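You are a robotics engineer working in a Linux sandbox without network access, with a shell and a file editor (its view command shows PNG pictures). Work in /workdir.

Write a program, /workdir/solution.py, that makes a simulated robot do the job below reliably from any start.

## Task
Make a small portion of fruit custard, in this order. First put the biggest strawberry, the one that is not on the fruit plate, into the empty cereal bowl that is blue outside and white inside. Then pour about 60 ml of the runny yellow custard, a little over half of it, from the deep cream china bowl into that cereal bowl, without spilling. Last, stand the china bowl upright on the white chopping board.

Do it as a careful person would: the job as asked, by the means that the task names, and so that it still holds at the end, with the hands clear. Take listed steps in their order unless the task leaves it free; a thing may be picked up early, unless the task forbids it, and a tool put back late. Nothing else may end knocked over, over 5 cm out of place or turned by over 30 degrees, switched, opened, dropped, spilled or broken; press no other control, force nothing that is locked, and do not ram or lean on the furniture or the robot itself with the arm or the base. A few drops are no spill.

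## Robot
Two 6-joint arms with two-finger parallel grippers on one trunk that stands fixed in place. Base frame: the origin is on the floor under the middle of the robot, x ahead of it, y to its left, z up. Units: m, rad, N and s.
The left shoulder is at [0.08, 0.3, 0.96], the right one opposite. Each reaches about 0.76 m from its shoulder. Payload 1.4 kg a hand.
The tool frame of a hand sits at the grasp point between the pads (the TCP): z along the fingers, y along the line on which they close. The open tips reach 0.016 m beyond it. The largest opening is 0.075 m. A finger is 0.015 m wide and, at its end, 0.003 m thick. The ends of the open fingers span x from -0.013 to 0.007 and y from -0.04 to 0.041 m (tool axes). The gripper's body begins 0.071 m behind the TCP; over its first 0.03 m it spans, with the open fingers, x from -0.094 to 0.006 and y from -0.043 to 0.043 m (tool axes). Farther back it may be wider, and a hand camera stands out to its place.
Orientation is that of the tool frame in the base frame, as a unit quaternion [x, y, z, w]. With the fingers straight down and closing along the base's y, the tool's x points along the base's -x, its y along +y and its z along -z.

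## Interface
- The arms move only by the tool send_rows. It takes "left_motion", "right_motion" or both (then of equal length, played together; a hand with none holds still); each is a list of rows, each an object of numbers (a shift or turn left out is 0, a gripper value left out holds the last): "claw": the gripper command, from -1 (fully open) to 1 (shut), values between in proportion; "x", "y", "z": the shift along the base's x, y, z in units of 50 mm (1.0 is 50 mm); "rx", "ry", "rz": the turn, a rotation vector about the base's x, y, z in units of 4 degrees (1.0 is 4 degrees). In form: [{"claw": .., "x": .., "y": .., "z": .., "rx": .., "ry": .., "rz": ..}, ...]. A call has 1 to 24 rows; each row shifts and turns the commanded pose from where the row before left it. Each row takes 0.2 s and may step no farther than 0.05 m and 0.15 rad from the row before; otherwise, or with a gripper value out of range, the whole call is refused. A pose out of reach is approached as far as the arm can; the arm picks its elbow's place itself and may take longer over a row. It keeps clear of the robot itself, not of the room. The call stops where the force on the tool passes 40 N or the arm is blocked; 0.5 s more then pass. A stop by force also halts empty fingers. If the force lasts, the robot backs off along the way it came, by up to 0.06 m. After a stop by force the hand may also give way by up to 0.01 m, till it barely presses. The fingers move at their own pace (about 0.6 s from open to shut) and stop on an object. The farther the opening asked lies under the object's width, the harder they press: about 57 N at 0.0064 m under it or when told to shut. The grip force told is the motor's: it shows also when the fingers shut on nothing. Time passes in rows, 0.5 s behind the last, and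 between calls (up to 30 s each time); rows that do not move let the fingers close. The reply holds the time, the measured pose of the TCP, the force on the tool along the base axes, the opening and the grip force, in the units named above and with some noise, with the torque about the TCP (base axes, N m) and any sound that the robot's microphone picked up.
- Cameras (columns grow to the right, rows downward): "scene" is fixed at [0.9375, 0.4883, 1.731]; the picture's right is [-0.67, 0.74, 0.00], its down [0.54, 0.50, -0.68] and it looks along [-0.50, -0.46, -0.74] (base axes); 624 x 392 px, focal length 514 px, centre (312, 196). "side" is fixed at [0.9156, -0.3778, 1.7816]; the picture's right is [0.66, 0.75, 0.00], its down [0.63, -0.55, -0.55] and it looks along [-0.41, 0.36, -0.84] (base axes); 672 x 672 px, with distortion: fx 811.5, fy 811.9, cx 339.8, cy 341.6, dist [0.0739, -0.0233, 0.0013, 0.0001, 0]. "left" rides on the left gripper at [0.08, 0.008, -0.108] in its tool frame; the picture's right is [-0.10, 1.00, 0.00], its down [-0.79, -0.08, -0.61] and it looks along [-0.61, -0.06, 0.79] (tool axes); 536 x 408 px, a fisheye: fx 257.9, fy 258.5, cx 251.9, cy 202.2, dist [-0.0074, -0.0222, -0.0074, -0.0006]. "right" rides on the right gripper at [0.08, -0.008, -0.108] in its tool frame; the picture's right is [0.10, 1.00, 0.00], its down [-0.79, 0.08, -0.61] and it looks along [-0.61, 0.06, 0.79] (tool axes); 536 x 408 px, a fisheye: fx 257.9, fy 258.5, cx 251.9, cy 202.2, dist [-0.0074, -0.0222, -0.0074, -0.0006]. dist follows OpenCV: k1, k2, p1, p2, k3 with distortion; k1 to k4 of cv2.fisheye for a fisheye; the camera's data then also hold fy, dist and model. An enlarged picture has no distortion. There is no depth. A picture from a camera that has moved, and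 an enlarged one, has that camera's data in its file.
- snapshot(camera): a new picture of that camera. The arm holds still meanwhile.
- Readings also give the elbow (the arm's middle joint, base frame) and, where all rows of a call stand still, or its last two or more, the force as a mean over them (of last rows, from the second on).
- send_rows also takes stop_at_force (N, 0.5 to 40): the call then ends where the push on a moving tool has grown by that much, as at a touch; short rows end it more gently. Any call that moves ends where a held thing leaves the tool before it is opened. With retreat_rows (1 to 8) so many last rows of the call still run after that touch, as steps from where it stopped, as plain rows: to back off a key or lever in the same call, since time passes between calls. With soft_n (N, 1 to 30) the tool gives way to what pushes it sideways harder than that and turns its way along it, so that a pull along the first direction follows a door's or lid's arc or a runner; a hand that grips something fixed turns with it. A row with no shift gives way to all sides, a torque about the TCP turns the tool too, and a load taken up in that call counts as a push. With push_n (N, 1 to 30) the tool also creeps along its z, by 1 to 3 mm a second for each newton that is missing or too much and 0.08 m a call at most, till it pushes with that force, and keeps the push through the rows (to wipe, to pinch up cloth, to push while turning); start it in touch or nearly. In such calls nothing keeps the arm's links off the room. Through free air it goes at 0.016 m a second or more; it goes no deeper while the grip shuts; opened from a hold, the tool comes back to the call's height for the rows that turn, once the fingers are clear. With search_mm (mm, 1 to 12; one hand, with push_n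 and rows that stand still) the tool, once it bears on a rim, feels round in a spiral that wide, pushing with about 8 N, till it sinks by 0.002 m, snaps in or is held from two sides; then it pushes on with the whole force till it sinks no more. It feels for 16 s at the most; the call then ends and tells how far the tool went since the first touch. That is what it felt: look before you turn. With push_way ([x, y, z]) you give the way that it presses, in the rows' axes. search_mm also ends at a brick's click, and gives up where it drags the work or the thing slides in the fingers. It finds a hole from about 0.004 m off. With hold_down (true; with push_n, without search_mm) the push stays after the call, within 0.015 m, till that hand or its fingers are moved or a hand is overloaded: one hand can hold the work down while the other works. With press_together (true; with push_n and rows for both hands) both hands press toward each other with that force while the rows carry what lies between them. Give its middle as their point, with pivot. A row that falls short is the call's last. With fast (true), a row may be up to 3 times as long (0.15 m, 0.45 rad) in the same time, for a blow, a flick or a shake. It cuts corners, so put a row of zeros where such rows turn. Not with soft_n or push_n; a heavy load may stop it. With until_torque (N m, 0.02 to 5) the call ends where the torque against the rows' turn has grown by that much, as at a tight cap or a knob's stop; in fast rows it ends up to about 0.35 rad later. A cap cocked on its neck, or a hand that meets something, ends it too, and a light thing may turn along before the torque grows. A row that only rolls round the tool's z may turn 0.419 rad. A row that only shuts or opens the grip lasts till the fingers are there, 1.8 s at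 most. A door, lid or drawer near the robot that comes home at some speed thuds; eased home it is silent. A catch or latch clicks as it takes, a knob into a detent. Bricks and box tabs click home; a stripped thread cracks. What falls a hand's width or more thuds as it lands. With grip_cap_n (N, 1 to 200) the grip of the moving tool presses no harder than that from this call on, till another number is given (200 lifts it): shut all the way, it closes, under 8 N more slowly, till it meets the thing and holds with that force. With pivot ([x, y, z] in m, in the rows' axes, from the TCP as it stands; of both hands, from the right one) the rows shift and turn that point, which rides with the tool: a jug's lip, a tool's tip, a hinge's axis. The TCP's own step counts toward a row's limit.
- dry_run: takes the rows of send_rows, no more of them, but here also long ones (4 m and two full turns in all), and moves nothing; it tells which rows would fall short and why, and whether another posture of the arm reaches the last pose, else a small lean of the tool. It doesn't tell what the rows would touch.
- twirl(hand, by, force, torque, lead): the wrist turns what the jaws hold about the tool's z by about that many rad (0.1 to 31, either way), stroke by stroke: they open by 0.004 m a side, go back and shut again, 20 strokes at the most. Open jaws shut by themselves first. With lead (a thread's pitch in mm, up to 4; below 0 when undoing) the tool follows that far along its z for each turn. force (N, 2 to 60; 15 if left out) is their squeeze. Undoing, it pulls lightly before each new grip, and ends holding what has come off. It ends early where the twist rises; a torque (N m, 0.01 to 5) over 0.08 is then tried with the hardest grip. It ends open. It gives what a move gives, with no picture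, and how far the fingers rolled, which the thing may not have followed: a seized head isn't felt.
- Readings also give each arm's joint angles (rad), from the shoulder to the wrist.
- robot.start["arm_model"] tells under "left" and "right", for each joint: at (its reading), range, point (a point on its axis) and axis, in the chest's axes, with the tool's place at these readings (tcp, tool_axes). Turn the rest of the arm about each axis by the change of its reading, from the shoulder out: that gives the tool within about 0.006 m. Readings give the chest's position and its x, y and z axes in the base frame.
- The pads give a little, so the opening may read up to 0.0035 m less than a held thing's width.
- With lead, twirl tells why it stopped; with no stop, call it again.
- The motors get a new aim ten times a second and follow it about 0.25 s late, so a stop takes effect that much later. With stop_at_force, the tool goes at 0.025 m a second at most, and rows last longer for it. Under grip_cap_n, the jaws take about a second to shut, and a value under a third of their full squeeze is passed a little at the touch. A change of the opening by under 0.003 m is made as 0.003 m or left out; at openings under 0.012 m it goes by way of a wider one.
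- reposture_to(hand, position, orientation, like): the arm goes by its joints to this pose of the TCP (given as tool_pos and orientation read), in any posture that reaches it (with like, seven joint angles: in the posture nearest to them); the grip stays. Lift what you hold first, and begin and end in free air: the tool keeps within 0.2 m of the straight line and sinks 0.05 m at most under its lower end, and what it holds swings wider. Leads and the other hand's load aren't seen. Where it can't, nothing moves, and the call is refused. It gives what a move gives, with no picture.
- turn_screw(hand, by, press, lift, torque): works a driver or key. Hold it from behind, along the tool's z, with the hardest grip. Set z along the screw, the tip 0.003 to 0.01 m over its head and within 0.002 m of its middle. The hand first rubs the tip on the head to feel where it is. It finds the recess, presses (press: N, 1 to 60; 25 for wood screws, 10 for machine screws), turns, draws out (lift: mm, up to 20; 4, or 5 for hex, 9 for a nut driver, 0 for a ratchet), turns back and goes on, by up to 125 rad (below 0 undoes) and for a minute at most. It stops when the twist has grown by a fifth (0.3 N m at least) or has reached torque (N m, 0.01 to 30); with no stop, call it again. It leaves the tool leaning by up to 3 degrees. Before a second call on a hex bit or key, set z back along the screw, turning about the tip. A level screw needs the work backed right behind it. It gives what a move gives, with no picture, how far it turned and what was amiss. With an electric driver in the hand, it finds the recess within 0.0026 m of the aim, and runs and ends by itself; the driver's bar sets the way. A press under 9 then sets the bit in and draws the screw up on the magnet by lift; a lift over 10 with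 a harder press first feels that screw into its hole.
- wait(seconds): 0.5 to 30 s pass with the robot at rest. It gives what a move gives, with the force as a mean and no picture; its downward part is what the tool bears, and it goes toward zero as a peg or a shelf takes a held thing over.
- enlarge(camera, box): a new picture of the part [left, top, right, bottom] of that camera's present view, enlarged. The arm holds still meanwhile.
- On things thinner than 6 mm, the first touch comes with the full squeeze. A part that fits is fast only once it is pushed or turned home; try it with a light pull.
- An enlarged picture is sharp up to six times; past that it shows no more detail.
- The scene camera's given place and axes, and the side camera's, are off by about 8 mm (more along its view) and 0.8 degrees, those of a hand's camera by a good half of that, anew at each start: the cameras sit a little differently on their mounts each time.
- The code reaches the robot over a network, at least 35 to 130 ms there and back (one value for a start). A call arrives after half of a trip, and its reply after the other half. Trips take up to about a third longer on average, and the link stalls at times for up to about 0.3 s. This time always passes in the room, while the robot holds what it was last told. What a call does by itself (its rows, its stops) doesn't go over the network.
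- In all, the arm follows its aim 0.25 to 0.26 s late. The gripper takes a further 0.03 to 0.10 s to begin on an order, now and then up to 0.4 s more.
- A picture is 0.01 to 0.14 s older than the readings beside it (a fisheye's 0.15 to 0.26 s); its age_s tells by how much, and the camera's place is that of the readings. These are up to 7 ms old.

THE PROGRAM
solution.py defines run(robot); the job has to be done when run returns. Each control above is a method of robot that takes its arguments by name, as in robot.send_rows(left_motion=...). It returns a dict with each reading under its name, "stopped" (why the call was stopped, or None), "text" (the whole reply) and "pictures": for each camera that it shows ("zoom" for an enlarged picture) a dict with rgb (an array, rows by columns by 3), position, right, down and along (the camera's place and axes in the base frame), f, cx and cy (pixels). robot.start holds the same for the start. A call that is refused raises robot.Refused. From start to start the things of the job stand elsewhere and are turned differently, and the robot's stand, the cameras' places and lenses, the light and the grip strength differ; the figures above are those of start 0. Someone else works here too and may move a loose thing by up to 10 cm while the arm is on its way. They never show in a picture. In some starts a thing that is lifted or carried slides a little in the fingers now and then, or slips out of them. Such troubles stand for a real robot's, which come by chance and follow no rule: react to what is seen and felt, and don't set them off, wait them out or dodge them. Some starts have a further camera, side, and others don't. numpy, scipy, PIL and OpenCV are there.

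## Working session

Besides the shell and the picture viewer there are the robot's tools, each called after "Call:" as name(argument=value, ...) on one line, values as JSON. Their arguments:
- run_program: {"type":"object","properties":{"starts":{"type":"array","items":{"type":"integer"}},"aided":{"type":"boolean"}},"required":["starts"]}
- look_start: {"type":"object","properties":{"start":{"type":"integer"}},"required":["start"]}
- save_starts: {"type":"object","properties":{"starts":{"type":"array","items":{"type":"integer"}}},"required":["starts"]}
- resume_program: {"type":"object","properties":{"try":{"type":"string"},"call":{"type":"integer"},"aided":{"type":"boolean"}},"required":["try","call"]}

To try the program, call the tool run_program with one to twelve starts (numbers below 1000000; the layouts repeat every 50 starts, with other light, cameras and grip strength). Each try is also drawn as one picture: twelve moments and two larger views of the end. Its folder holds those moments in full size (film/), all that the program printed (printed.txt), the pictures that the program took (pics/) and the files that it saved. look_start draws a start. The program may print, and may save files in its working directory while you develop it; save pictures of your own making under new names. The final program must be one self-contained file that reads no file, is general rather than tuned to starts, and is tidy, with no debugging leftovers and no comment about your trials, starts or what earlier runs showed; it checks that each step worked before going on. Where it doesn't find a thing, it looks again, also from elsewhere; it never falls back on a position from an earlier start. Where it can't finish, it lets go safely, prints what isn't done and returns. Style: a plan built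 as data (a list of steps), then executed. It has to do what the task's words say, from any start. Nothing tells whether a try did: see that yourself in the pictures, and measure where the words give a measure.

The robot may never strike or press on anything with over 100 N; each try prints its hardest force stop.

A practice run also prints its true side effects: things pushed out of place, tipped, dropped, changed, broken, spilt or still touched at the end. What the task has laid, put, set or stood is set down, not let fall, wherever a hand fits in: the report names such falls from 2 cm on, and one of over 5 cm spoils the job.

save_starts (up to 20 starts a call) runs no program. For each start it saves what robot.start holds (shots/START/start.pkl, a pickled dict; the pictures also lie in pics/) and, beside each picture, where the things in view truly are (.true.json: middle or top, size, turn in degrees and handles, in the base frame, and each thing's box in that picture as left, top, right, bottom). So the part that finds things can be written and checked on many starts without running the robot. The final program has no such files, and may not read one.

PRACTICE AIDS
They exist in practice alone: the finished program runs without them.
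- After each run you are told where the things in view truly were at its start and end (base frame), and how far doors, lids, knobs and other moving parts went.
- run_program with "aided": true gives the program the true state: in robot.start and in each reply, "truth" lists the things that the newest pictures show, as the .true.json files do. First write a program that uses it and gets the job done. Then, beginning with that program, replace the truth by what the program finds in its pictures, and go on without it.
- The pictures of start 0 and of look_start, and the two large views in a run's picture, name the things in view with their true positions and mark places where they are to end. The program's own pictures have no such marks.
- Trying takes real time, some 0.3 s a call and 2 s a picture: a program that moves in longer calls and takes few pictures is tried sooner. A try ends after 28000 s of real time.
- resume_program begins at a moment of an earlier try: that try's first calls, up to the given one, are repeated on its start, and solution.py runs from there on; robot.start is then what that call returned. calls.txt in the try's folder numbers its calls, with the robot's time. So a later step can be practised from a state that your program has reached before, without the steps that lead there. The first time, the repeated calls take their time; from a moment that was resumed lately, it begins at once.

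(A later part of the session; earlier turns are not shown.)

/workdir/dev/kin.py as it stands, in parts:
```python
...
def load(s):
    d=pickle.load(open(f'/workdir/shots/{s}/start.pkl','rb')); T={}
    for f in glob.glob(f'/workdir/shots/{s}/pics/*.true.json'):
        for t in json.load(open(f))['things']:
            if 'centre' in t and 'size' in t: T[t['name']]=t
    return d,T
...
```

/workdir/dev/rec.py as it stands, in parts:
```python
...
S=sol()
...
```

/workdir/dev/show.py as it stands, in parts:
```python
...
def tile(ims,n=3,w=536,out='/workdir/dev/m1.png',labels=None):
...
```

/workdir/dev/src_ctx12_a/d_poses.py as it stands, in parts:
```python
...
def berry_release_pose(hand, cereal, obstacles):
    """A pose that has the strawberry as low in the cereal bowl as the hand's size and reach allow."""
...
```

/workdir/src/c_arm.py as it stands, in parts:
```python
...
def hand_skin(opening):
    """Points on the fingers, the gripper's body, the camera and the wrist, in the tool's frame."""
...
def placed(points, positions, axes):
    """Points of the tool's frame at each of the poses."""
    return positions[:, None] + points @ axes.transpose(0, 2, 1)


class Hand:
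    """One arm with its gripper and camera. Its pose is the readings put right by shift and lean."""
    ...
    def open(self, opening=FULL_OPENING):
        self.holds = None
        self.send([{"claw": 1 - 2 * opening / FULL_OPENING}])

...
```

View /workdir/runs/075_start11802/film.png

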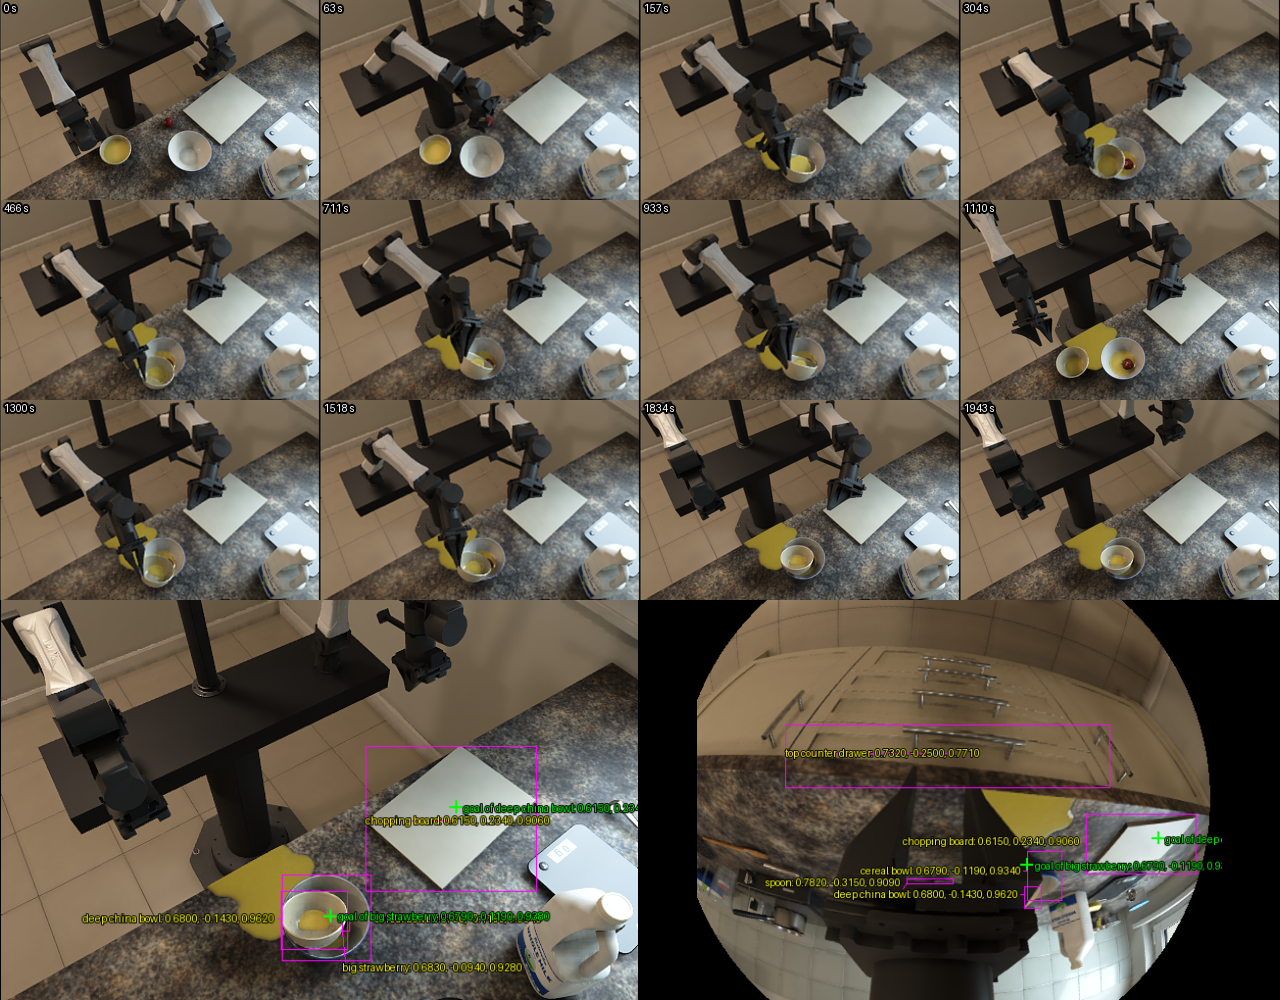

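```bash
cd /workdir && grep -E "WIDTH|gauge|aim|  X |tip|hold read|shut |STEP" runs/075_start11802/log.txt | cut -c1-200 | head -90
```

```text
   0.0 STEP find the things call 0
   0.0 STEP result True
   0.0 STEP put the strawberry into the cereal bowl call 2
  27.3    WIDTH call 22 send_rows 0.038 -> 0.0095 [0.7006, -0.0916, 0.9777]
  27.3   shut (calls 22-22) right at [700.6 -91.6 955.5] width 0.0095 force 52.7
  31.8    WIDTH call 25 send_rows 0.0095 -> 0.0395 [0.6643, -0.1061, 0.9757]
  67.4   shut (calls 53-53) right at [550.3 -9.3 923.7] width 0.0369 force 4.2
 101.6   shut (calls 79-79) left at [369.8 297.6 1027.0] width 0.0000 force 0.1
 105.8 STEP result True
 105.8 STEP pour 60 ml of custard into the cereal bowl call 82
 124.2    WIDTH call 100 send_rows 0.0376 -> 0.0072 [0.542, -0.3019, 0.9536]
 124.2   shut (calls 100-100) right at [542.0 -301.9 934.2] width 0.0072 force 52.8
 127.0    WIDTH call 102 send_rows 0.0072 -> 0.0068 [0.5384, -0.302, 0.9551]
 138.5   aim (calls 106-116) grip [4.0 50.2 2.7] [-0.784  0.269 -0.559] target [687.0 -118.7 968.0] yaw 63 lip 45 lean [ 1.7  3.8 -2.3]
 143.3   gauge (calls 117-120) CUSTARD 42.8 POURED 0.0
 147.6   tip (calls 121-123) to 20.0 read 18.6
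 161.9   tip (calls 124-132) to 55.0 read 54.0
 165.0    hold read 55.9 want 55.0 w 0.0068 
 166.2    hold read 55.9 want 55.0 w 0.0068 
 167.5    hold read 55.9 want 55.0 w 0.0068 
 169.3   tip (calls 137-137) to 43.0 read 44.1
 174.5    WIDTH call 140 send_rows 0.0068 -> 0.0065 [0.7051, -0.2112, 1.0652]
 177.7   tip (calls 139-142) to 0.0 read 1.8
 183.6   aim (calls 143-154) grip [4.7 49.9 3.3] [-0.735  0.294 -0.61 ] target [685.1 -125.0 968.0] yaw 51 lip 45 lean [ 1.7  3.8 -2.3]
 188.3   gauge (calls 155-158) CUSTARD 11.1 POURED 31.7
 192.8   tip (calls 159-161) to 20.0 read 20.7
 206.9   tip (calls 162-170) to 55.0 read 55.7
 209.8    hold read 55.9 want 55.0 w 0.0065 
 211.1    hold read 55.9 want 55.0 w 0.0065 
 212.3    hold read 55.9 want 55.0 w 0.0065 
 213.9   tip (calls 175-175) to 43.0 read 44.0
 222.4   tip (calls 177-180) to 0.0 read 2.0
 224.6    WIDTH call 184 send_rows 0.0065 -> 0.0061 [0.6676, -0.2259, 1.0479]
 224.6   aim (calls 181-187) grip [5.6 49.5 4.0] [-0.713  0.293 -0.637] target [685.4 -123.2 968.0] yaw 51 lip 45 lean [ 1.7  3.8 -2.3]
 229.5   gauge (calls 188-191) CUSTARD 10.8 POURED 32.0
 234.0   tip (calls 192-194) to 20.0 read 21.0
 249.7   tip (calls 195-204) to 56.0 read 57.6
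 253.0    hold read 56.8 want 56.0 w 0.0061 
 254.2    hold read 56.8 want 56.0 w 0.0061 
 255.5    hold read 56.9 want 56.0 w 0.0061 
 257.1   tip (calls 209-209) to 44.0 read 44.7
 265.6   tip (calls 211-214) to 0.0 read 1.7
 267.9   aim (calls 215-221) grip [4.9 49.8 3.4] [-0.712  0.293 -0.638] target [684.6 -125.9 968.0] yaw 51 lip 45 lean [ 1.7  3.8 -2.3]
 272.7   gauge (calls 222-225) CUSTARD 9.7 POURED 33.2
 277.1   tip (calls 226-228) to 20.0 read 19.7
 286.7    WIDTH call 234 send_rows 0.0061 -> 0.0057 [0.6791, -0.207, 1.0792]
 286.7   tip (calls 229-234) to 56.0 read 41.5
 288.3   tip (calls 235-235) to 29.6 read 30.3
 294.5   tip (calls 237-239) to 0.0 read 1.0
 298.9   aim (calls 240-251) grip [4.2 50.1 2.7] [-0.675  0.294 -0.676] target [682.7 -122.1 968.0] yaw 51 lip 45 lean [ 1.7  3.8 -2.3]
 303.7   gauge (calls 252-255) CUSTARD 9.7 POURED 33.2
 308.1   tip (calls 256-258) to 20.0 read 18.5
 322.2   tip (calls 259-267) to 55.0 read 54.1
 325.1    hold read 55.5 want 55.0 w 0.0057 
 326.4    hold read 55.5 want 55.0 w 0.0057 
 327.6    hold read 55.5 want 55.0 w 0.0057 
 329.2   tip (calls 272-272) to 43.0 read 43.9
 337.8   tip (calls 274-277) to 0.0 read 1.6
 340.8   aim (calls 278-285) grip [5.4 49.6 3.9] [-0.672  0.293 -0.68 ] target [685.4 -125.0 968.0] yaw 51 lip 45 lean [ 1.7  3.8 -2.3]
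 345.6   gauge (calls 286-289) CUSTARD 9.9 POURED 33.0
 350.0   tip (calls 290-292) to 20.0 read 19.5
 353.1    WIDTH call 294 send_rows 0.0057 -> 0.0053 [0.6856, -0.2156, 1.0642]
 353.1   tip (calls 293-294) to 56.0 read 26.7
 354.7   tip (calls 295-295) to 15.2 read 15.8
 359.5   tip (calls 297-298) to 0.0 read 0.8
 360.9   aim (calls 299-304) LOOSE grip [6.0 49.3 4.6] [-0.629  0.291 -0.721] target [685.3 -125.3 968.0] yaw 51 lip 45 lean [ 1.7  3.8 -2.3]
 364.1    WIDTH call 305 send_rows 0.0053 -> 0.0049 [0.5517, -0.3008, 1.0534]
 378.2    WIDTH call 318 send_rows 0.0049 -> 0.035 [0.5455, -0.3003, 0.9581]
 387.8    WIDTH call 325 send_rows 0.035 -> 0.038 [0.3684, -0.3036, 1.0381]
 401.7    WIDTH call 338 send_rows 0.038 -> 0.0072 [0.5519, -0.3047, 0.9554]
 401.7   shut (calls 338-338) right at [551.9 -304.7 934.5] width 0.0072 force 53.5
 403.0    WIDTH call 339 send_rows 0.0072 -> 0.0068 [0.551, -0.3047, 0.9561]
 415.9   aim (calls 343-355) grip [2.5 50.7 1.7] [-0.79   0.248 -0.56 ] target [685.4 -119.5 968.0] yaw 63 lip 45 lean [ 1.8  3.9 -2.5]
 420.7   gauge (calls 356-359) CUSTARD 9.7 POURED 33.1
 425.3   tip (calls 360-362) to 20.0 read 19.1
 439.5   tip (calls 363-371) to 55.0 read 54.3
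 442.4    hold read 55.5 want 55.0 w 0.0068 
 443.6    hold read 55.5 want 55.0 w 0.0068 
 444.9    hold read 55.5 want 55.0 w 0.0068 
 446.5   tip (calls 376-376) to 43.0 read 43.8
 455.1   tip (calls 378-381) to 0.0 read 1.2
 456.6   aim (calls 382-387) grip [2.8 50.6 1.9] [-0.789  0.249 -0.562] target [686.5 -121.2 968.0] yaw 63 lip 45 lean [ 1.8  3.9 -2.5]
 461.3   gauge (calls 388-391) CUSTARD 9.6 POURED 33.3
 465.6   tip (calls 392-394) to 20.0 read 18.4
 481.5   tip (calls 395-404) to 56.0 read 55.0
 484.4    hold read 56.3 want 56.0 w 0.0068 
 485.6    hold read 56.3 want 56.0 w 0.0068 
 486.9    hold read 56.3 want 56.0 w 0.0068 
 488.5   tip (calls 409-409) to 44.0 read 44.8
 497.1   tip (calls 411-414) to 0.0 read 1.3
```

```bash
cd /workdir && grep -E "WIDTH|gauge|aim|  X |shut |STEP" runs/075_start47226/log.txt | cut -c1-200 | head -70
```

```text
   0.0 STEP find the things call 0
   0.0 STEP result True
   0.0 STEP put the strawberry into the cereal bowl call 2
  24.4    WIDTH call 19 send_rows 0.038 -> 0.0047 [0.6679, -0.0557, 0.9594]
  24.4   shut (calls 19-19) right at [667.9 -55.7 961.7] width 0.0047 force 53.7
  28.9    WIDTH call 22 send_rows 0.0047 -> 0.0348 [0.6286, -0.0758, 0.9537]
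  59.9   shut (calls 46-46) right at [555.0 -30.8 917.0] width 0.0390 force 1.0
  63.9   shut (calls 48-48) right at [555.2 -31.2 916.7] width 0.0390 force 0.6
  68.0   shut (calls 50-50) right at [555.3 -31.3 916.4] width 0.0385 force 1.6
  98.8   shut (calls 74-74) left at [368.3 301.0 1027.1] width 0.0000 force 41.9
 103.1 STEP result True
 103.1 STEP pour 60 ml of custard into the cereal bowl call 77
 121.3    WIDTH call 95 send_rows 0.0365 -> 0.0075 [0.5458, -0.2266, 0.9305]
 121.3   shut (calls 95-95) right at [545.8 -226.6 935.5] width 0.0075 force 53.9
 129.1    WIDTH call 100 send_rows 0.0075 -> 0.0027 [0.5521, -0.2261, 1.0148]
 136.8   aim (calls 102-111) LOOSE grip [22.9 42.0 14.8] [-0.818  0.32  -0.479] target [664.1 -16.6 968.0] yaw 51 lip 45 lean [-0.5 -1.7  0.7]
 157.7    WIDTH call 128 send_rows 0.0027 -> 0.0328 [0.5535, -0.2232, 0.9601]
 167.1    WIDTH call 134 send_rows 0.0328 -> 0.0377 [0.3654, -0.299, 1.0338]
 181.7    WIDTH call 149 send_rows 0.0377 -> 0.0077 [0.558, -0.2218, 0.9279]
 181.7   shut (calls 149-149) right at [558.0 -221.8 933.1] width 0.0077 force 53.4
 201.2   aim (calls 158-171) grip [2.8 50.7 2.0] [-0.765  0.266 -0.586] target [662.6 -22.7 968.0] yaw 51 lip 45 lean [-0.3 -1.7  0.3]
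 205.8   gauge (calls 172-175) CUSTARD 108.9 POURED 0.0
 207.3    WIDTH call 176 send_rows 0.0077 -> 0.007 [0.6661, -0.1231, 1.0297]
 212.6   aim (calls 179-185) grip [3.0 50.7 2.1] [-0.74  0.26 -0.62] target [661.9 -22.7 968.0] yaw 51 lip 45 lean [-0.3 -1.7  0.3]
 217.2   gauge (calls 186-189) CUSTARD 108.2 POURED 0.6
 221.7    WIDTH call 192 send_rows 0.007 -> 0.006 [0.6794, -0.1155, 1.0219]
 228.7   aim (calls 196-202) grip [4.0 50.3 2.9] [-0.709  0.26  -0.656] target [654.5 -29.1 968.0] yaw 51 lip 45 lean [-0.3 -1.7  0.3]
 233.5   gauge (calls 203-206) CUSTARD 108.9 POURED -0.0
 260.9   aim (calls 223-230) grip [2.0 51.0 1.1] [-0.708  0.269 -0.653] target [637.6 -35.4 968.0] yaw 51 lip 45 lean [-0.3 -1.7  0.3]
 265.6   gauge (calls 231-234) CUSTARD 60.7 POURED 48.2
 267.2    WIDTH call 235 send_rows 0.006 -> 0.0053 [0.6435, -0.1386, 1.0252]
 274.4   aim (calls 238-248) grip [2.5 50.8 1.6] [-0.651  0.263 -0.712] target [634.5 -36.8 968.0] yaw 45 lip 45 lean [-0.3 -1.7  0.3]
 279.1   gauge (calls 249-252) CUSTARD 60.7 POURED 48.2
 308.8   aim (calls 269-278) grip [3.6 50.4 2.8] [-0.654  0.265 -0.708] target [634.7 -35.5 968.0] yaw 39 lip 55 lean [-0.3 -1.7  0.3]
 313.5   gauge (calls 279-282) CUSTARD 60.6 POURED 48.3
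 340.6   aim (calls 300-305) grip [2.6 50.8 1.6] [-0.651  0.262 -0.712] target [635.3 -35.1 968.0] yaw 39 lip 55 lean [-0.3 -1.7  0.3]
 345.4   gauge (calls 306-309) CUSTARD 53.8 POURED 55.1
 352.9    WIDTH call 314 send_rows 0.0053 -> 0.005 [0.638, -0.1249, 1.0334]
 359.2   X aim OutOfReach('the right hand cannot reach over the cereal bowl')
 374.6    WIDTH call 333 send_rows 0.005 -> 0.035 [0.5632, -0.2222, 0.9333]
 382.2    WIDTH call 339 send_rows 0.035 -> 0.038 [0.3635, -0.2975, 1.032]
 395.6    WIDTH call 352 send_rows 0.038 -> 0.0065 [0.5697, -0.2273, 0.9319]
 395.6   shut (calls 352-352) right at [569.7 -227.3 937.3] width 0.0065 force 54.0
 411.1   aim (calls 358-370) grip [7.1 48.9 4.8] [-0.781  0.287 -0.554] target [667.2 -19.4 968.0] yaw 51 lip 45 lean [-0.3 -1.5  0.5]
 416.3   gauge (calls 371-374) CUSTARD 53.6 POURED 55.2
 442.7   aim (calls 391-397) grip [6.8 49.1 4.5] [-0.782  0.292 -0.551] target [666.7 -20.5 968.0] yaw 51 lip 45 lean [-0.3 -1.5  0.5]
 447.4   gauge (calls 398-401) CUSTARD 53.4 POURED 55.4
 476.4   aim (calls 419-426) grip [7.2 48.9 4.8] [-0.781  0.286 -0.555] target [675.0 -19.9 968.0] yaw 51 lip 45 lean [-0.3 -1.5  0.5]
 481.1   gauge (calls 427-430) CUSTARD 53.0 POURED 55.9
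 481.1 STEP result True
 481.1 STEP stand the china bowl on the chopping board call 432
 503.9    WIDTH call 448 send_rows 0.0063 -> 0.0362 [0.5769, 0.1301, 0.9518]
 517.9    WIDTH call 457 send_rows 0.0362 -> 0.0 [0.3655, 0.3, 1.0302]
 520.4    WIDTH call 460 send_rows 0.0 -> 0.038 [0.3657, 0.2992, 1.0304]
 537.0    WIDTH call 476 send_rows 0.038 -> 0.007 [0.5487, 0.226, 0.9607]
 537.0   shut (calls 476-476) left at [559.7 221.3 948.7] width 0.0070 force 53.9
 541.0    WIDTH call 479 send_rows 0.007 -> 0.0067 [0.5441, 0.2275, 0.9633]
 543.8    WIDTH call 481 send_rows 0.0067 -> 0.007 [0.5506, 0.2256, 0.9832]
 551.1    WIDTH call 488 send_rows 0.007 -> 0.0067 [0.5629, 0.2666, 1.0106]
 559.9    WIDTH call 496 send_rows 0.0067 -> 0.0367 [0.5782, 0.2673, 0.9635]
 566.6 STEP result True
 566.6 STEP leave the cereal bowl in its place call 502
 566.6 STEP result True
 566.6 STEP clear the hands call 506
 573.9 STEP result True
```

```bash
cd /workdir && awk '$1>=105 && $1<=144' runs/075_start11802/log.txt | cut -c1-220; ls runs/075_start11802/pics | head -80 | tr '\n' ' '; cat dev/show.py | head -30
```

```text
 105.8   swing (calls 80-80) left at [644.2 2.7 1164.7] dq [ 0.   -0.01 -0.01  0.02  0.02 -0.01]
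 105.8      find_cereal 081_left [673.0 -122.0 983.1] tilt 2.7 sup 0.99
 105.8   level_by (calls 82-81) left lean [-1.3 -1.7  1.7] shift [0.0 0.0 -9.4]
 105.8      fit_cereal 082_left [672.8 -113.7 966.3] tilt 1.2 sup 0.96
 105.8      berry_in 082_left True
 105.8 STEP result True
 105.8 STEP pour 60 ml of custard into the cereal bowl call 82
 106.9   swing (calls 83-83) right at [367.4 -303.5 1013.5] dq [-0.   -0.01  0.    0.   -0.    0.  ]
 106.9      find_china 084_scene [554.4 -255.7 940.0] tilt 1.1 sup 0.88
 106.9      find_china 085_side None
 106.9   before open [367.4 -303.5 1013.5] w 0.0509   
 109.6     rim_grip_pose [540.2 -301.3 935.0] pitch 58 roll 19 rel [-19.1 -45.1 -16.0]
 112.0   swing (calls 87-87) right at [472.5 -303.4 1011.6] dq [-0.01  0.01 -0.01  0.02 -0.01 -0.01]
 112.8   settle (calls 88-88) right to [472.2 -301.2 1015.0] miss [0.0 -0.1 -1.5] [-0.   0.1  0. ] elbow 2.17
 112.8      find_china 089_right [562.6 -252.3 955.7] tilt 3.2 sup 0.87
 112.8   level_by (calls 90-89) right lean [ 1.9  3.9 -2.5] shift [0.0 0.0 -19.8]
 112.8      find_cereal 090_scene [676.6 -117.0 978.9] tilt 0.4 sup 1.00
 112.8      find_cereal 091_side None
 112.8     rim_grip_pose [543.5 -300.7 935.0] pitch 58 roll 19 rel [-19.1 -45.1 -16.0]
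 117.0   settle (calls 92-93) right to [512.7 -300.7 991.0] miss [2.3 0.4 3.1] [ 0.4 -0.8  0. ] elbow 2.09
 117.0      find_china 094_right [562.4 -256.4 950.3] tilt 0.2 sup 0.89
 117.0   level_by (calls 95-94) right lean [ 1.7  3.8 -2.3] shift [0.0 0.0 -19.4]
 117.0      find_cereal 095_scene [676.6 -117.0 978.9] tilt 0.5 sup 1.00
 117.0      find_cereal 096_side None
 117.0     rim_grip_pose [543.4 -301.4 935.0] pitch 58 roll 19 rel [-19.2 -45.1 -16.0]
 120.3   settle (calls 97-98) right to [512.6 -301.3 991.0] miss [1.1 -0.1 2.2] [ 0.1 -0.3 -0.1] elbow 2.09
 122.7   come_down (calls 99-99) miss [-2.0 -0.7 -1.7]
 124.2    WIDTH call 100 send_rows 0.0376 -> 0.0072 [0.542, -0.3019, 0.9536]
 124.2   shut (calls 100-100) right at [542.0 -301.9 934.2] width 0.0072 force 52.8
 127.0    WIDTH call 102 send_rows 0.0072 -> 0.0068 [0.5384, -0.302, 0.9551]
 132.1   settle (calls 105-105) right to [549.3 -302.1 1023.0] miss [3.8 -1.1 0.5] [-0.  -0.5 -0. ] elbow 1.82
 132.1      find_cereal 106_left [673.1 -112.8 966.8] tilt 0.1 sup 1.00
 132.1   level_by (calls 107-106) left lean [-1.3 -1.7  1.7] shift [0.0 0.0 -8.2]
 132.1      fit_cereal 107_left [672.8 -113.8 967.2] tilt 1.2 sup 0.95
 136.8   settle (calls 108-109) right to [681.7 -221.8 1022.0] miss [0.1 -0.1 0.9] [0.  0.2 0.1] elbow 1.08
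 136.8      find_cereal 110_left [673.1 -112.8 968.2] tilt 0.3 sup 0.83
 136.8   level_by (calls 111-110) left lean [-1.5 -1.9  1.8] shift [0.0 0.0 -7.8]
 136.8      fit_cereal 111_left [672.8 -112.7 967.1] tilt 1.4 sup 0.79
 136.8      find_china 112_left [683.8 -176.9 1034.9] tilt 3.6 sup 0.81
 138.5   settle (calls 113-113) right to [689.2 -218.3 1028.9] miss [1.4 2.3 0.9] [ 0.5 -0.4  0.6] elbow 0.87
 138.5      find_cereal 114_left [680.4 -108.7 967.9] tilt 0.1 sup 0.84
 138.5   level_by (calls 115-114) left lean [-1.5 -1.9  1.8] shift [7.3 3.1 -7.6]
 138.5      fit_cereal 115_left [679.9 -109.5 967.1] tilt 1.5 sup 0.81
 138.5      find_china 116_left [698.8 -166.6 1039.2] tilt 0.7 sup 0.83
 138.5   aim (calls 106-116) grip [4.0 50.2 2.7] [-0.784  0.269 -0.559] target [687.0 -118.7 968.0] yaw 63 lip 45 lean [ 1.7  3.8 -2.3]
 141.0      find_china 118_left [699.3 -167.1 1039.2] tilt 0.7 sup 0.83
 141.0      custard_in 118_left 42.86834442782544
 143.3      find_china 120_left [699.2 -166.9 1039.5] tilt 0.7 sup 0.83
 143.3      custard_in 120_left 42.826763139070025
 143.3   gauge (calls 117-120) CUSTARD 42.8 POURED 0.0
000_left.json 000_left.png 000_right.json 000_right.png 000_scene.json 000_scene.png 000_side.json 000_side.png 001_scene.json 001_scene.png 002_side.json 002_side.png 011_right.json 011_right.png 014_right.json 014_right.png 015_scene.json 015_scene.png 016_side.json 016_side.png 019_right.json 019_right.png 020_scene.json 020_scene.png 021_side.json 021_side.png 033_scene.json 033_scene.png 034_side.json 034_side.png 036_scene.json 036_scene.png 037_side.json 037_side.png 042_right.json 042_right.png 043_scene.json 043_scene.png 044_side.json 044_side.png 047_right.json 047_right.png 049_scene.json 049_scene.png 050_side.json 050_side.png 054_right.json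 054_right.png 055_scene.json 055_scene.png 056_side.json 056_side.png 068_right.json 068_right.png 069_scene.json 069_scene.png 070_side.json 070_side.png 088_scene.json 088_scene.png 089_side.json 089_side.png 094_left.json 094_left.png 095_zoom.json 095_zoom.png 097_scene.json 097_scene.png 098_side.json 098_side.png 1005_left.json 1005_left.png 1006_zoom.json 1006_zoom.png 1009_left.json 1009_left.png 1010_zoom.json 1010_zoom.png 1011_zoom.json 1011_zoom.png import sys,pickle,glob,numpy as np,cv2
def tile(ims,n=3,w=536,out='/workdir/dev/m1.png',labels=None):
    T=[]
    for i,im in enumerate(ims):
        s=w/im.shape[1]; t=cv2.resize(np.ascontiguousarray(im),None,fx=s,fy=s,interpolation=cv2.INTER_AREA) if s!=1 else im.copy()
        if labels: cv2.putText(t,str(labels[i]),(4,16),0,0.5,(255,0,255),1)
        T.append(t)
    rows=[]
    for i in range(0,len(T),n):
        h=max(t.shape[0] for t in T[i:i+n]); r=np.zeros((h,w*n,3),np.uint8)
        for j,t in enumerate(T[i:i+n]): r[:t.shape[0],j*w:j*w+t.shape[1]]=t
        rows.append(r)
    cv2.imwrite(out,np.vstack(rows)[:,:,::-1])
def last(pat='*'): return sorted(glob.glob(f'/workdir/runs/{pat}'))[-1]
```

```bash
cd /workdir && python3 - <<'E'
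import sys,pickle,cv2,numpy as np
sys.path.insert(0,'dev')
from show import tile
REC,ims=pickle.load(open('runs/075_start11802/rec.pkl','rb'))
keys=['084_scene','094_right','095_scene','106_left','107_left','110_left','112_left','114_left','118_left']
tile([cv2.imdecode(ims[k],1) for k in keys],labels=keys,w=500)
E
sed -n '110,135p' runs/075_start11802/calls.txt | tr '\n' ';'
```

```text
110 136.8 s snapshot;111 137.0 s enlarge;112 137.1 s enlarge;113 138.5 s send_rows;114 138.5 s snapshot;115 138.7 s enlarge;116 138.8 s enlarge;117 141.0 s wait;118 141.1 s enlarge;119 143.3 s wait;120 143.4 s enlarge;121 144.9 s send_rows;122 146.2 s send_rows;123 147.6 s send_rows;124 149.2 s send_rows;125 150.8 s send_rows;126 152.3 s send_rows;127 153.9 s send_rows;128 155.5 s send_rows;129 157.1 s send_rows;130 158.7 s send_rows;131 160.3 s send_rows;132 161.9 s send_rows;133 163.7 s send_rows;134 165.0 s wait;135 166.2 s wait;
```

View /workdir/dev/m1.png

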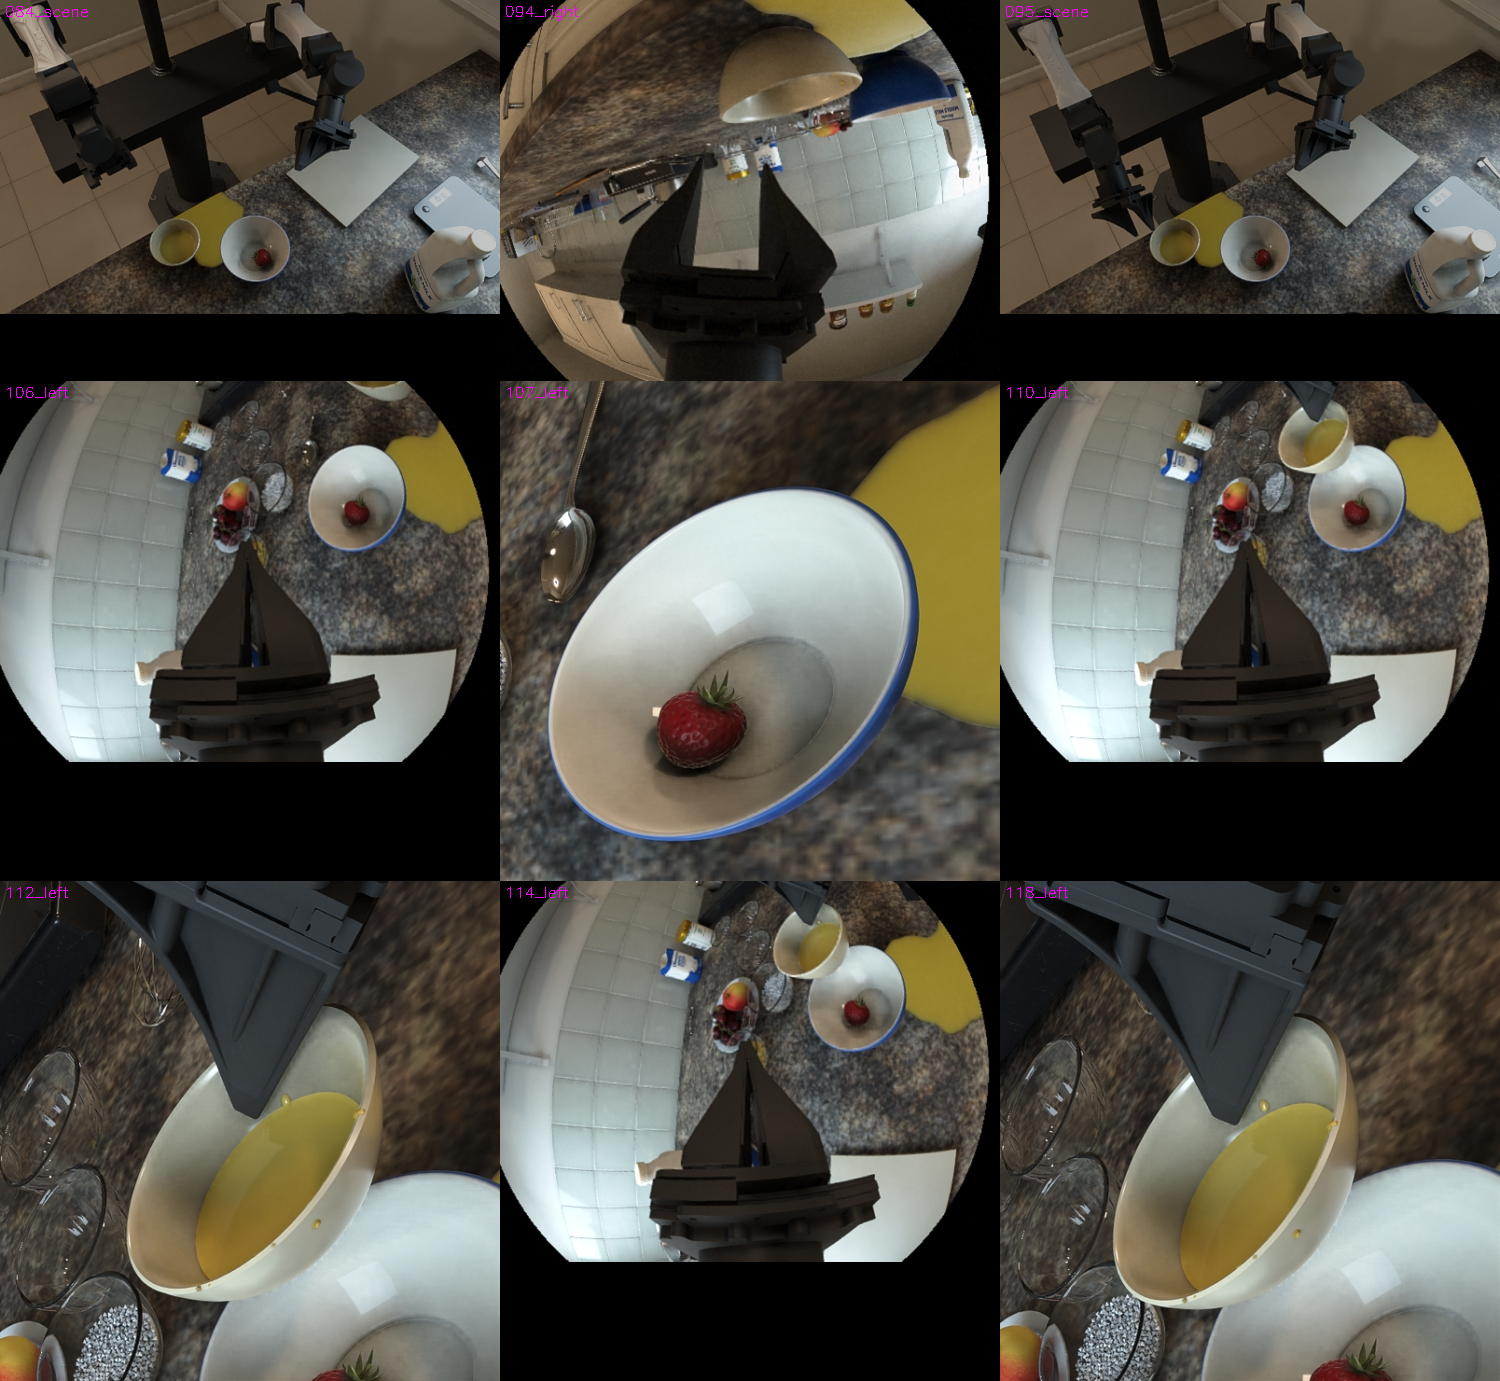

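```bash
cd /workdir && awk '$1>=38 && $1<=102' runs/075_start11802/log.txt | grep -v "find_berry .*_s\|_side" | cut -c1-220; python3 - <<'E'
import sys,pickle,cv2,numpy as np
sys.path.insert(0,'dev')
from show import tile
REC,ims=pickle.load(open('runs/075_start11802/rec.pkl','rb'))
keys=[k for k in ims if 50<int(k.split('_')[0])<84 and 'side' not in k]
print(keys)
tile([cv2.imdecode(ims[k],1) for k in keys[:9]],labels=keys,w=500)
E
```

```text
  38.8   swing (calls 31-31) right at [366.3 -304.2 1005.8] dq [-0.01 -0.    0.01  0.   -0.   -0.  ]
  38.8      find_cereal 032_scene [677.4 -42.0 983.7] tilt 0.4 sup 1.00
  38.8      find_china 032_scene [566.9 -242.4 975.7] tilt 2.4 sup 1.00
  38.8   before open [366.3 -304.2 1005.8] w 0.0395   
  42.5     berry_grip_pose [552.1 -12.4 920.8] pitch 45 roll 0 rel [-2.7 -1.0 2.8]
  45.6   swing (calls 35-35) right at [546.8 -13.2 1011.6] dq [ 0.   -0.03  0.02  0.    0.    0.  ]
  46.4   settle (calls 36-36) right to [552.1 -12.4 1005.8] miss [-0.1 0.8 -1.1] [ 0.2 -0.2  0.2] elbow 1.07
  46.4      find_berry 037_right [550.8 -7.0 916.6] tilt 0.0 sup 1.00
  46.4   level_by (calls 38-37) right lean [ 2.6  4.3 -2.1] shift [0.0 0.0 -20.9]
  46.4      find_cereal 038_scene [672.2 -116.9 988.9] tilt 1.7 sup 1.00
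  46.4      find_china 038_scene [561.2 -235.2 974.6] tilt 1.9 sup 1.00
  46.4     berry_grip_pose [548.6 -8.3 921.1] pitch 40 roll 0 rel [-2.2 -1.3 3.1]
  50.8   swing (calls 40-40) right at [550.6 -5.2 1009.7] dq [ 0.01  0.   -0.01 -0.01  0.01  0.01]
  51.5   settle (calls 41-41) right to [548.6 -8.3 1006.1] miss [-0.2 0.1 1.2] [-0.  -0.   0.1] elbow 0.83
  51.5      find_berry 042_right [552.5 -10.1 917.8] tilt 0.0 sup 1.00
  51.5   level_by (calls 43-42) right lean [ 2.6  4.3 -2.1] shift [0.0 0.0 -20.7]
  51.5      find_cereal 043_scene [673.0 -120.4 988.9] tilt 1.8 sup 1.00
  51.5      find_china 043_scene [562.0 -238.7 974.5] tilt 1.8 sup 1.00
  51.5     berry_grip_pose [550.3 -11.4 921.1] pitch 40 roll 0 rel [-2.2 -1.3 3.1]
  57.5   settle (calls 45-46) right to [550.3 -11.4 961.1] miss [1.2 -0.1 -2.1] [0.1 0.3 0. ] elbow 1.09
  57.5      find_berry 047_right [553.2 -7.8 916.7] tilt 0.0 sup 1.00
  57.5   level_by (calls 48-47) right lean [ 2.6  4.3 -2.1] shift [0.0 0.0 -19.4]
  57.5      find_cereal 048_scene [667.8 -118.5 989.3] tilt 1.9 sup 1.00
  57.5      find_china 048_scene [556.7 -236.7 974.6] tilt 2.0 sup 1.00
  57.5     berry_grip_pose [551.0 -9.1 921.1] pitch 40 roll 0 rel [-2.2 -1.3 3.1]
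  61.3   settle (calls 50-50) right to [551.0 -9.1 961.1] miss [-0.0 -1.8 -0.6] [-0.   0.2 -0.2] elbow 1.09
  63.6   come_down (calls 51-52) miss [-1.3 -0.3 2.2]
  67.4   shut (calls 53-53) right at [550.3 -9.3 923.7] width 0.0369 force 4.2
  69.4     berry_release_pose [661.9 -117.2 937.6] pitch 46 roll 0 rel [-2.8 -0.8 -30.4]
  71.6   swing (calls 55-55) right at [610.4 -131.2 1018.1] dq [ 0.    0.02  0.01  0.01  0.   -0.  ]
  74.1   settle (calls 56-58) right to [611.7 -132.5 1033.0] miss [-0.1 1.0 3.4] [ 0.2 -0.7 -0. ] elbow 0.92 trail [0.5 -0.2 -5.0] [0.8 0.5 6.6]
  74.1      find_cereal 059_right [675.0 -117.9 967.4] tilt 3.1 sup 0.87
  74.1   level_by (calls 60-59) right lean [0.7 5.  0.2] shift [0.0 0.0 -17.8]
  74.1      find_china 060_scene [557.1 -236.8 975.5] tilt 2.4 sup 1.00
  74.1     berry_release_pose [693.0 -108.6 932.2] pitch 54 roll 0 rel [19.9 6.0 -35.8]
  78.3   settle (calls 62-63) right to [639.9 -124.6 1033.0] miss [-0.8 0.2 -0.7] [ 0.   0.4 -0. ] elbow 1.04
  88.0   come_down (calls 64-71) miss [-4.5 -7.1 2.9]
  88.0   before open [688.5 -115.7 935.1] w 0.0369   
  95.0   swing (calls 75-75) right at [369.0 -298.8 1016.9] dq [ 0.01 -0.   -0.01  0.01 -0.   -0.  ]
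  95.0      find_cereal 076_scene [672.3 -116.5 979.2] tilt 0.4 sup 1.00
  96.0   swing (calls 78-78) right at [367.0 -303.6 1013.7] dq [-0.   -0.   -0.    0.01 -0.    0.  ]
 101.6   shut (calls 79-79) left at [369.8 297.6 1027.0] width 0.0000 force 0.1
['059_right', '060_scene', '076_scene', '081_left', '082_left']
```

View /workdir/dev/m1.png

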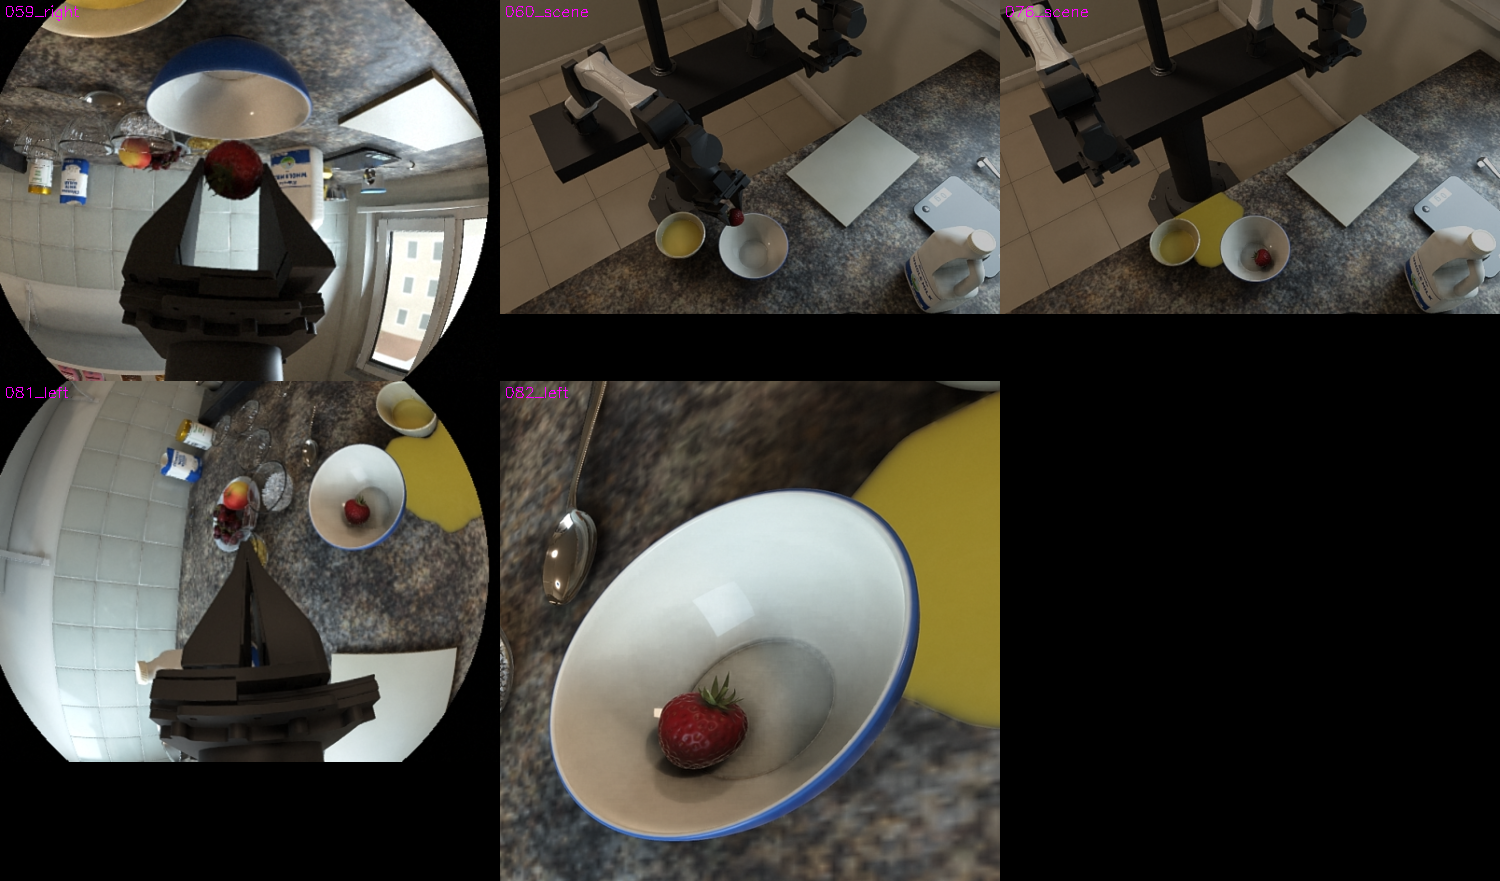

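```bash
cd /workdir && cat dev/rec.py | head -30; cat dev/kin.py | head -30; cat > dev/t91.py <<'E'
from rec import *
from kin import load
from multiprocessing import Pool
class R:
    def __init__(s,d): s.start=d
B=S.bowl_obstacle
def truth(T,key):
    for t in T:
        if key in t['name'] and 'centre' in t: return np.array(t['centre'])
def gap(shape,place,skin,p,A): return 1000*B(shape,place)(S.placed(skin,p[None],A[None])).min()
d,T=load(2); h=S.Hand(R(d),'right',dict(d))
cer=np.array([.6731,-.1146,S.CEREAL_Z]); chi=np.array([.557,-.2368,S.CHINA_Z])
p,A=S.berry_release_pose(h,cer,[B(S.CEREAL,cer),B(S.CHINA,chi)]); sk=S.hand_skin(S.BERRY_OPENING)
print(p,gap(S.CHINA,chi,sk,p,A),gap(S.CEREAL,cer,sk,p,A))
print(type(T), T[0] if isinstance(T,list) else list(T)[:5])
E
cd dev && python3 t91.py
```

```text
import sys,pickle,glob,numpy as np,cv2,importlib.util,types
sys.path.insert(0,'/workdir/dev')
from show import tile,last
np.set_printoptions(suppress=True,linewidth=200,precision=3)
def sol():
    src=''.join(open(f).read() for f in sorted(glob.glob('/workdir/src/[a-y]_*.py')))
    m=types.ModuleType('S'); exec(compile(src,'S','exec'),m.__dict__); return m
S=sol()
def recs(run):
    R,ims=pickle.load(open(last(run)+'/rec.pkl','rb'))
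    for r in R:
        r['rgb']=lambda r=r: cv2.imdecode(ims[r['pic']['tag']],1)
        r['view']=lambda r=r: S.View(dict(r['pic'],rgb=r['rgb']()))
    return R
def draw(im,view,pts,col=(255,0,0)):
    for p in view.project(pts.reshape(-1,3)):
        if np.all(np.abs(p)<5000): cv2.circle(im,(int(p[0]*16),int(p[1]*16)),10,col,-1,cv2.LINE_AA,4)
    return im
def drawbowl(im,view,shape,b,col=(255,0,0),skin=False):
    A=S.turn_onto(S.UP,b.axis)
    return draw(im,view,b.place+(shape.skin if skin else S.circle(90)*shape.outside[0,0])@A.T,col)
import numpy as np, pickle, json, glob, os
from scipy.spatial.transform import Rotation as Rot
J=[0,1,3,4,5,6]
def skew(a): return np.array([[0,-a[2],a[1]],[a[2],0,-a[0]],[-a[1],a[0],0]])
class Arm:
    def __init__(s,start,side):
        m=start['arm_model'][side]; c=np.array(start['chest position'])
        s.at=np.array(m['at'])[J]; s.lo,s.hi=np.array(m['range'])[J].T
        s.pt=np.array(m['point'])[J]+c; ax=np.array(m['axis'])[J]; s.ax=ax/np.linalg.norm(ax,axis=1)[:,None]
        s.tcp=np.array(m['tcp'])+c; s.R0=Rot.from_matrix(np.array(m['tool_axes']).T).as_matrix()
        s.K=[skew(a) for a in s.ax]; s.K2=[k@k for k in s.K]
    def fk(s,q):
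        R=np.eye(3); t=np.zeros(3); P=np.empty((6,3)); A=np.empty((6,3))
        for i in range(6):
            P[i]=R@s.pt[i]+t; A[i]=R@s.ax[i]
            d=q[i]-s.at[i]
            R=R@(np.eye(3)+np.sin(d)*s.K[i]+(1-np.cos(d))*s.K2[i]); t=P[i]-R@s.pt[i]
        return R@s.tcp+t,R@s.R0,P,A
    def ik(s,p,R,q=None,it=40,m=0.0):
        q=s.at.copy() if q is None else q.copy()
        for _ in range(it):
            pp,RR,P,A=s.fk(q)
            E=R@RR.T
            e=np.r_[p-pp,0.2*Rot.from_matrix(E).as_rotvec()]
            if e@e<1e-8: break
            Jm=np.vstack([np.cross(A,pp-P).T,0.2*A.T])
            dq=np.linalg.solve(Jm.T@Jm+1e-4*np.eye(6),Jm.T@e)
            dq*=min(1,0.5/np.abs(dq).max())
            q=np.clip(q+dq,s.lo+m,s.hi-m)
        return q,np.linalg.norm(e)
[ 0.693 -0.109  0.932] 11.029937930354844 9.986532377040577
<class 'dict'> ['big strawberry', 'cereal bowl', 'deep china bowl', 'chopping board', 'spoon']
```

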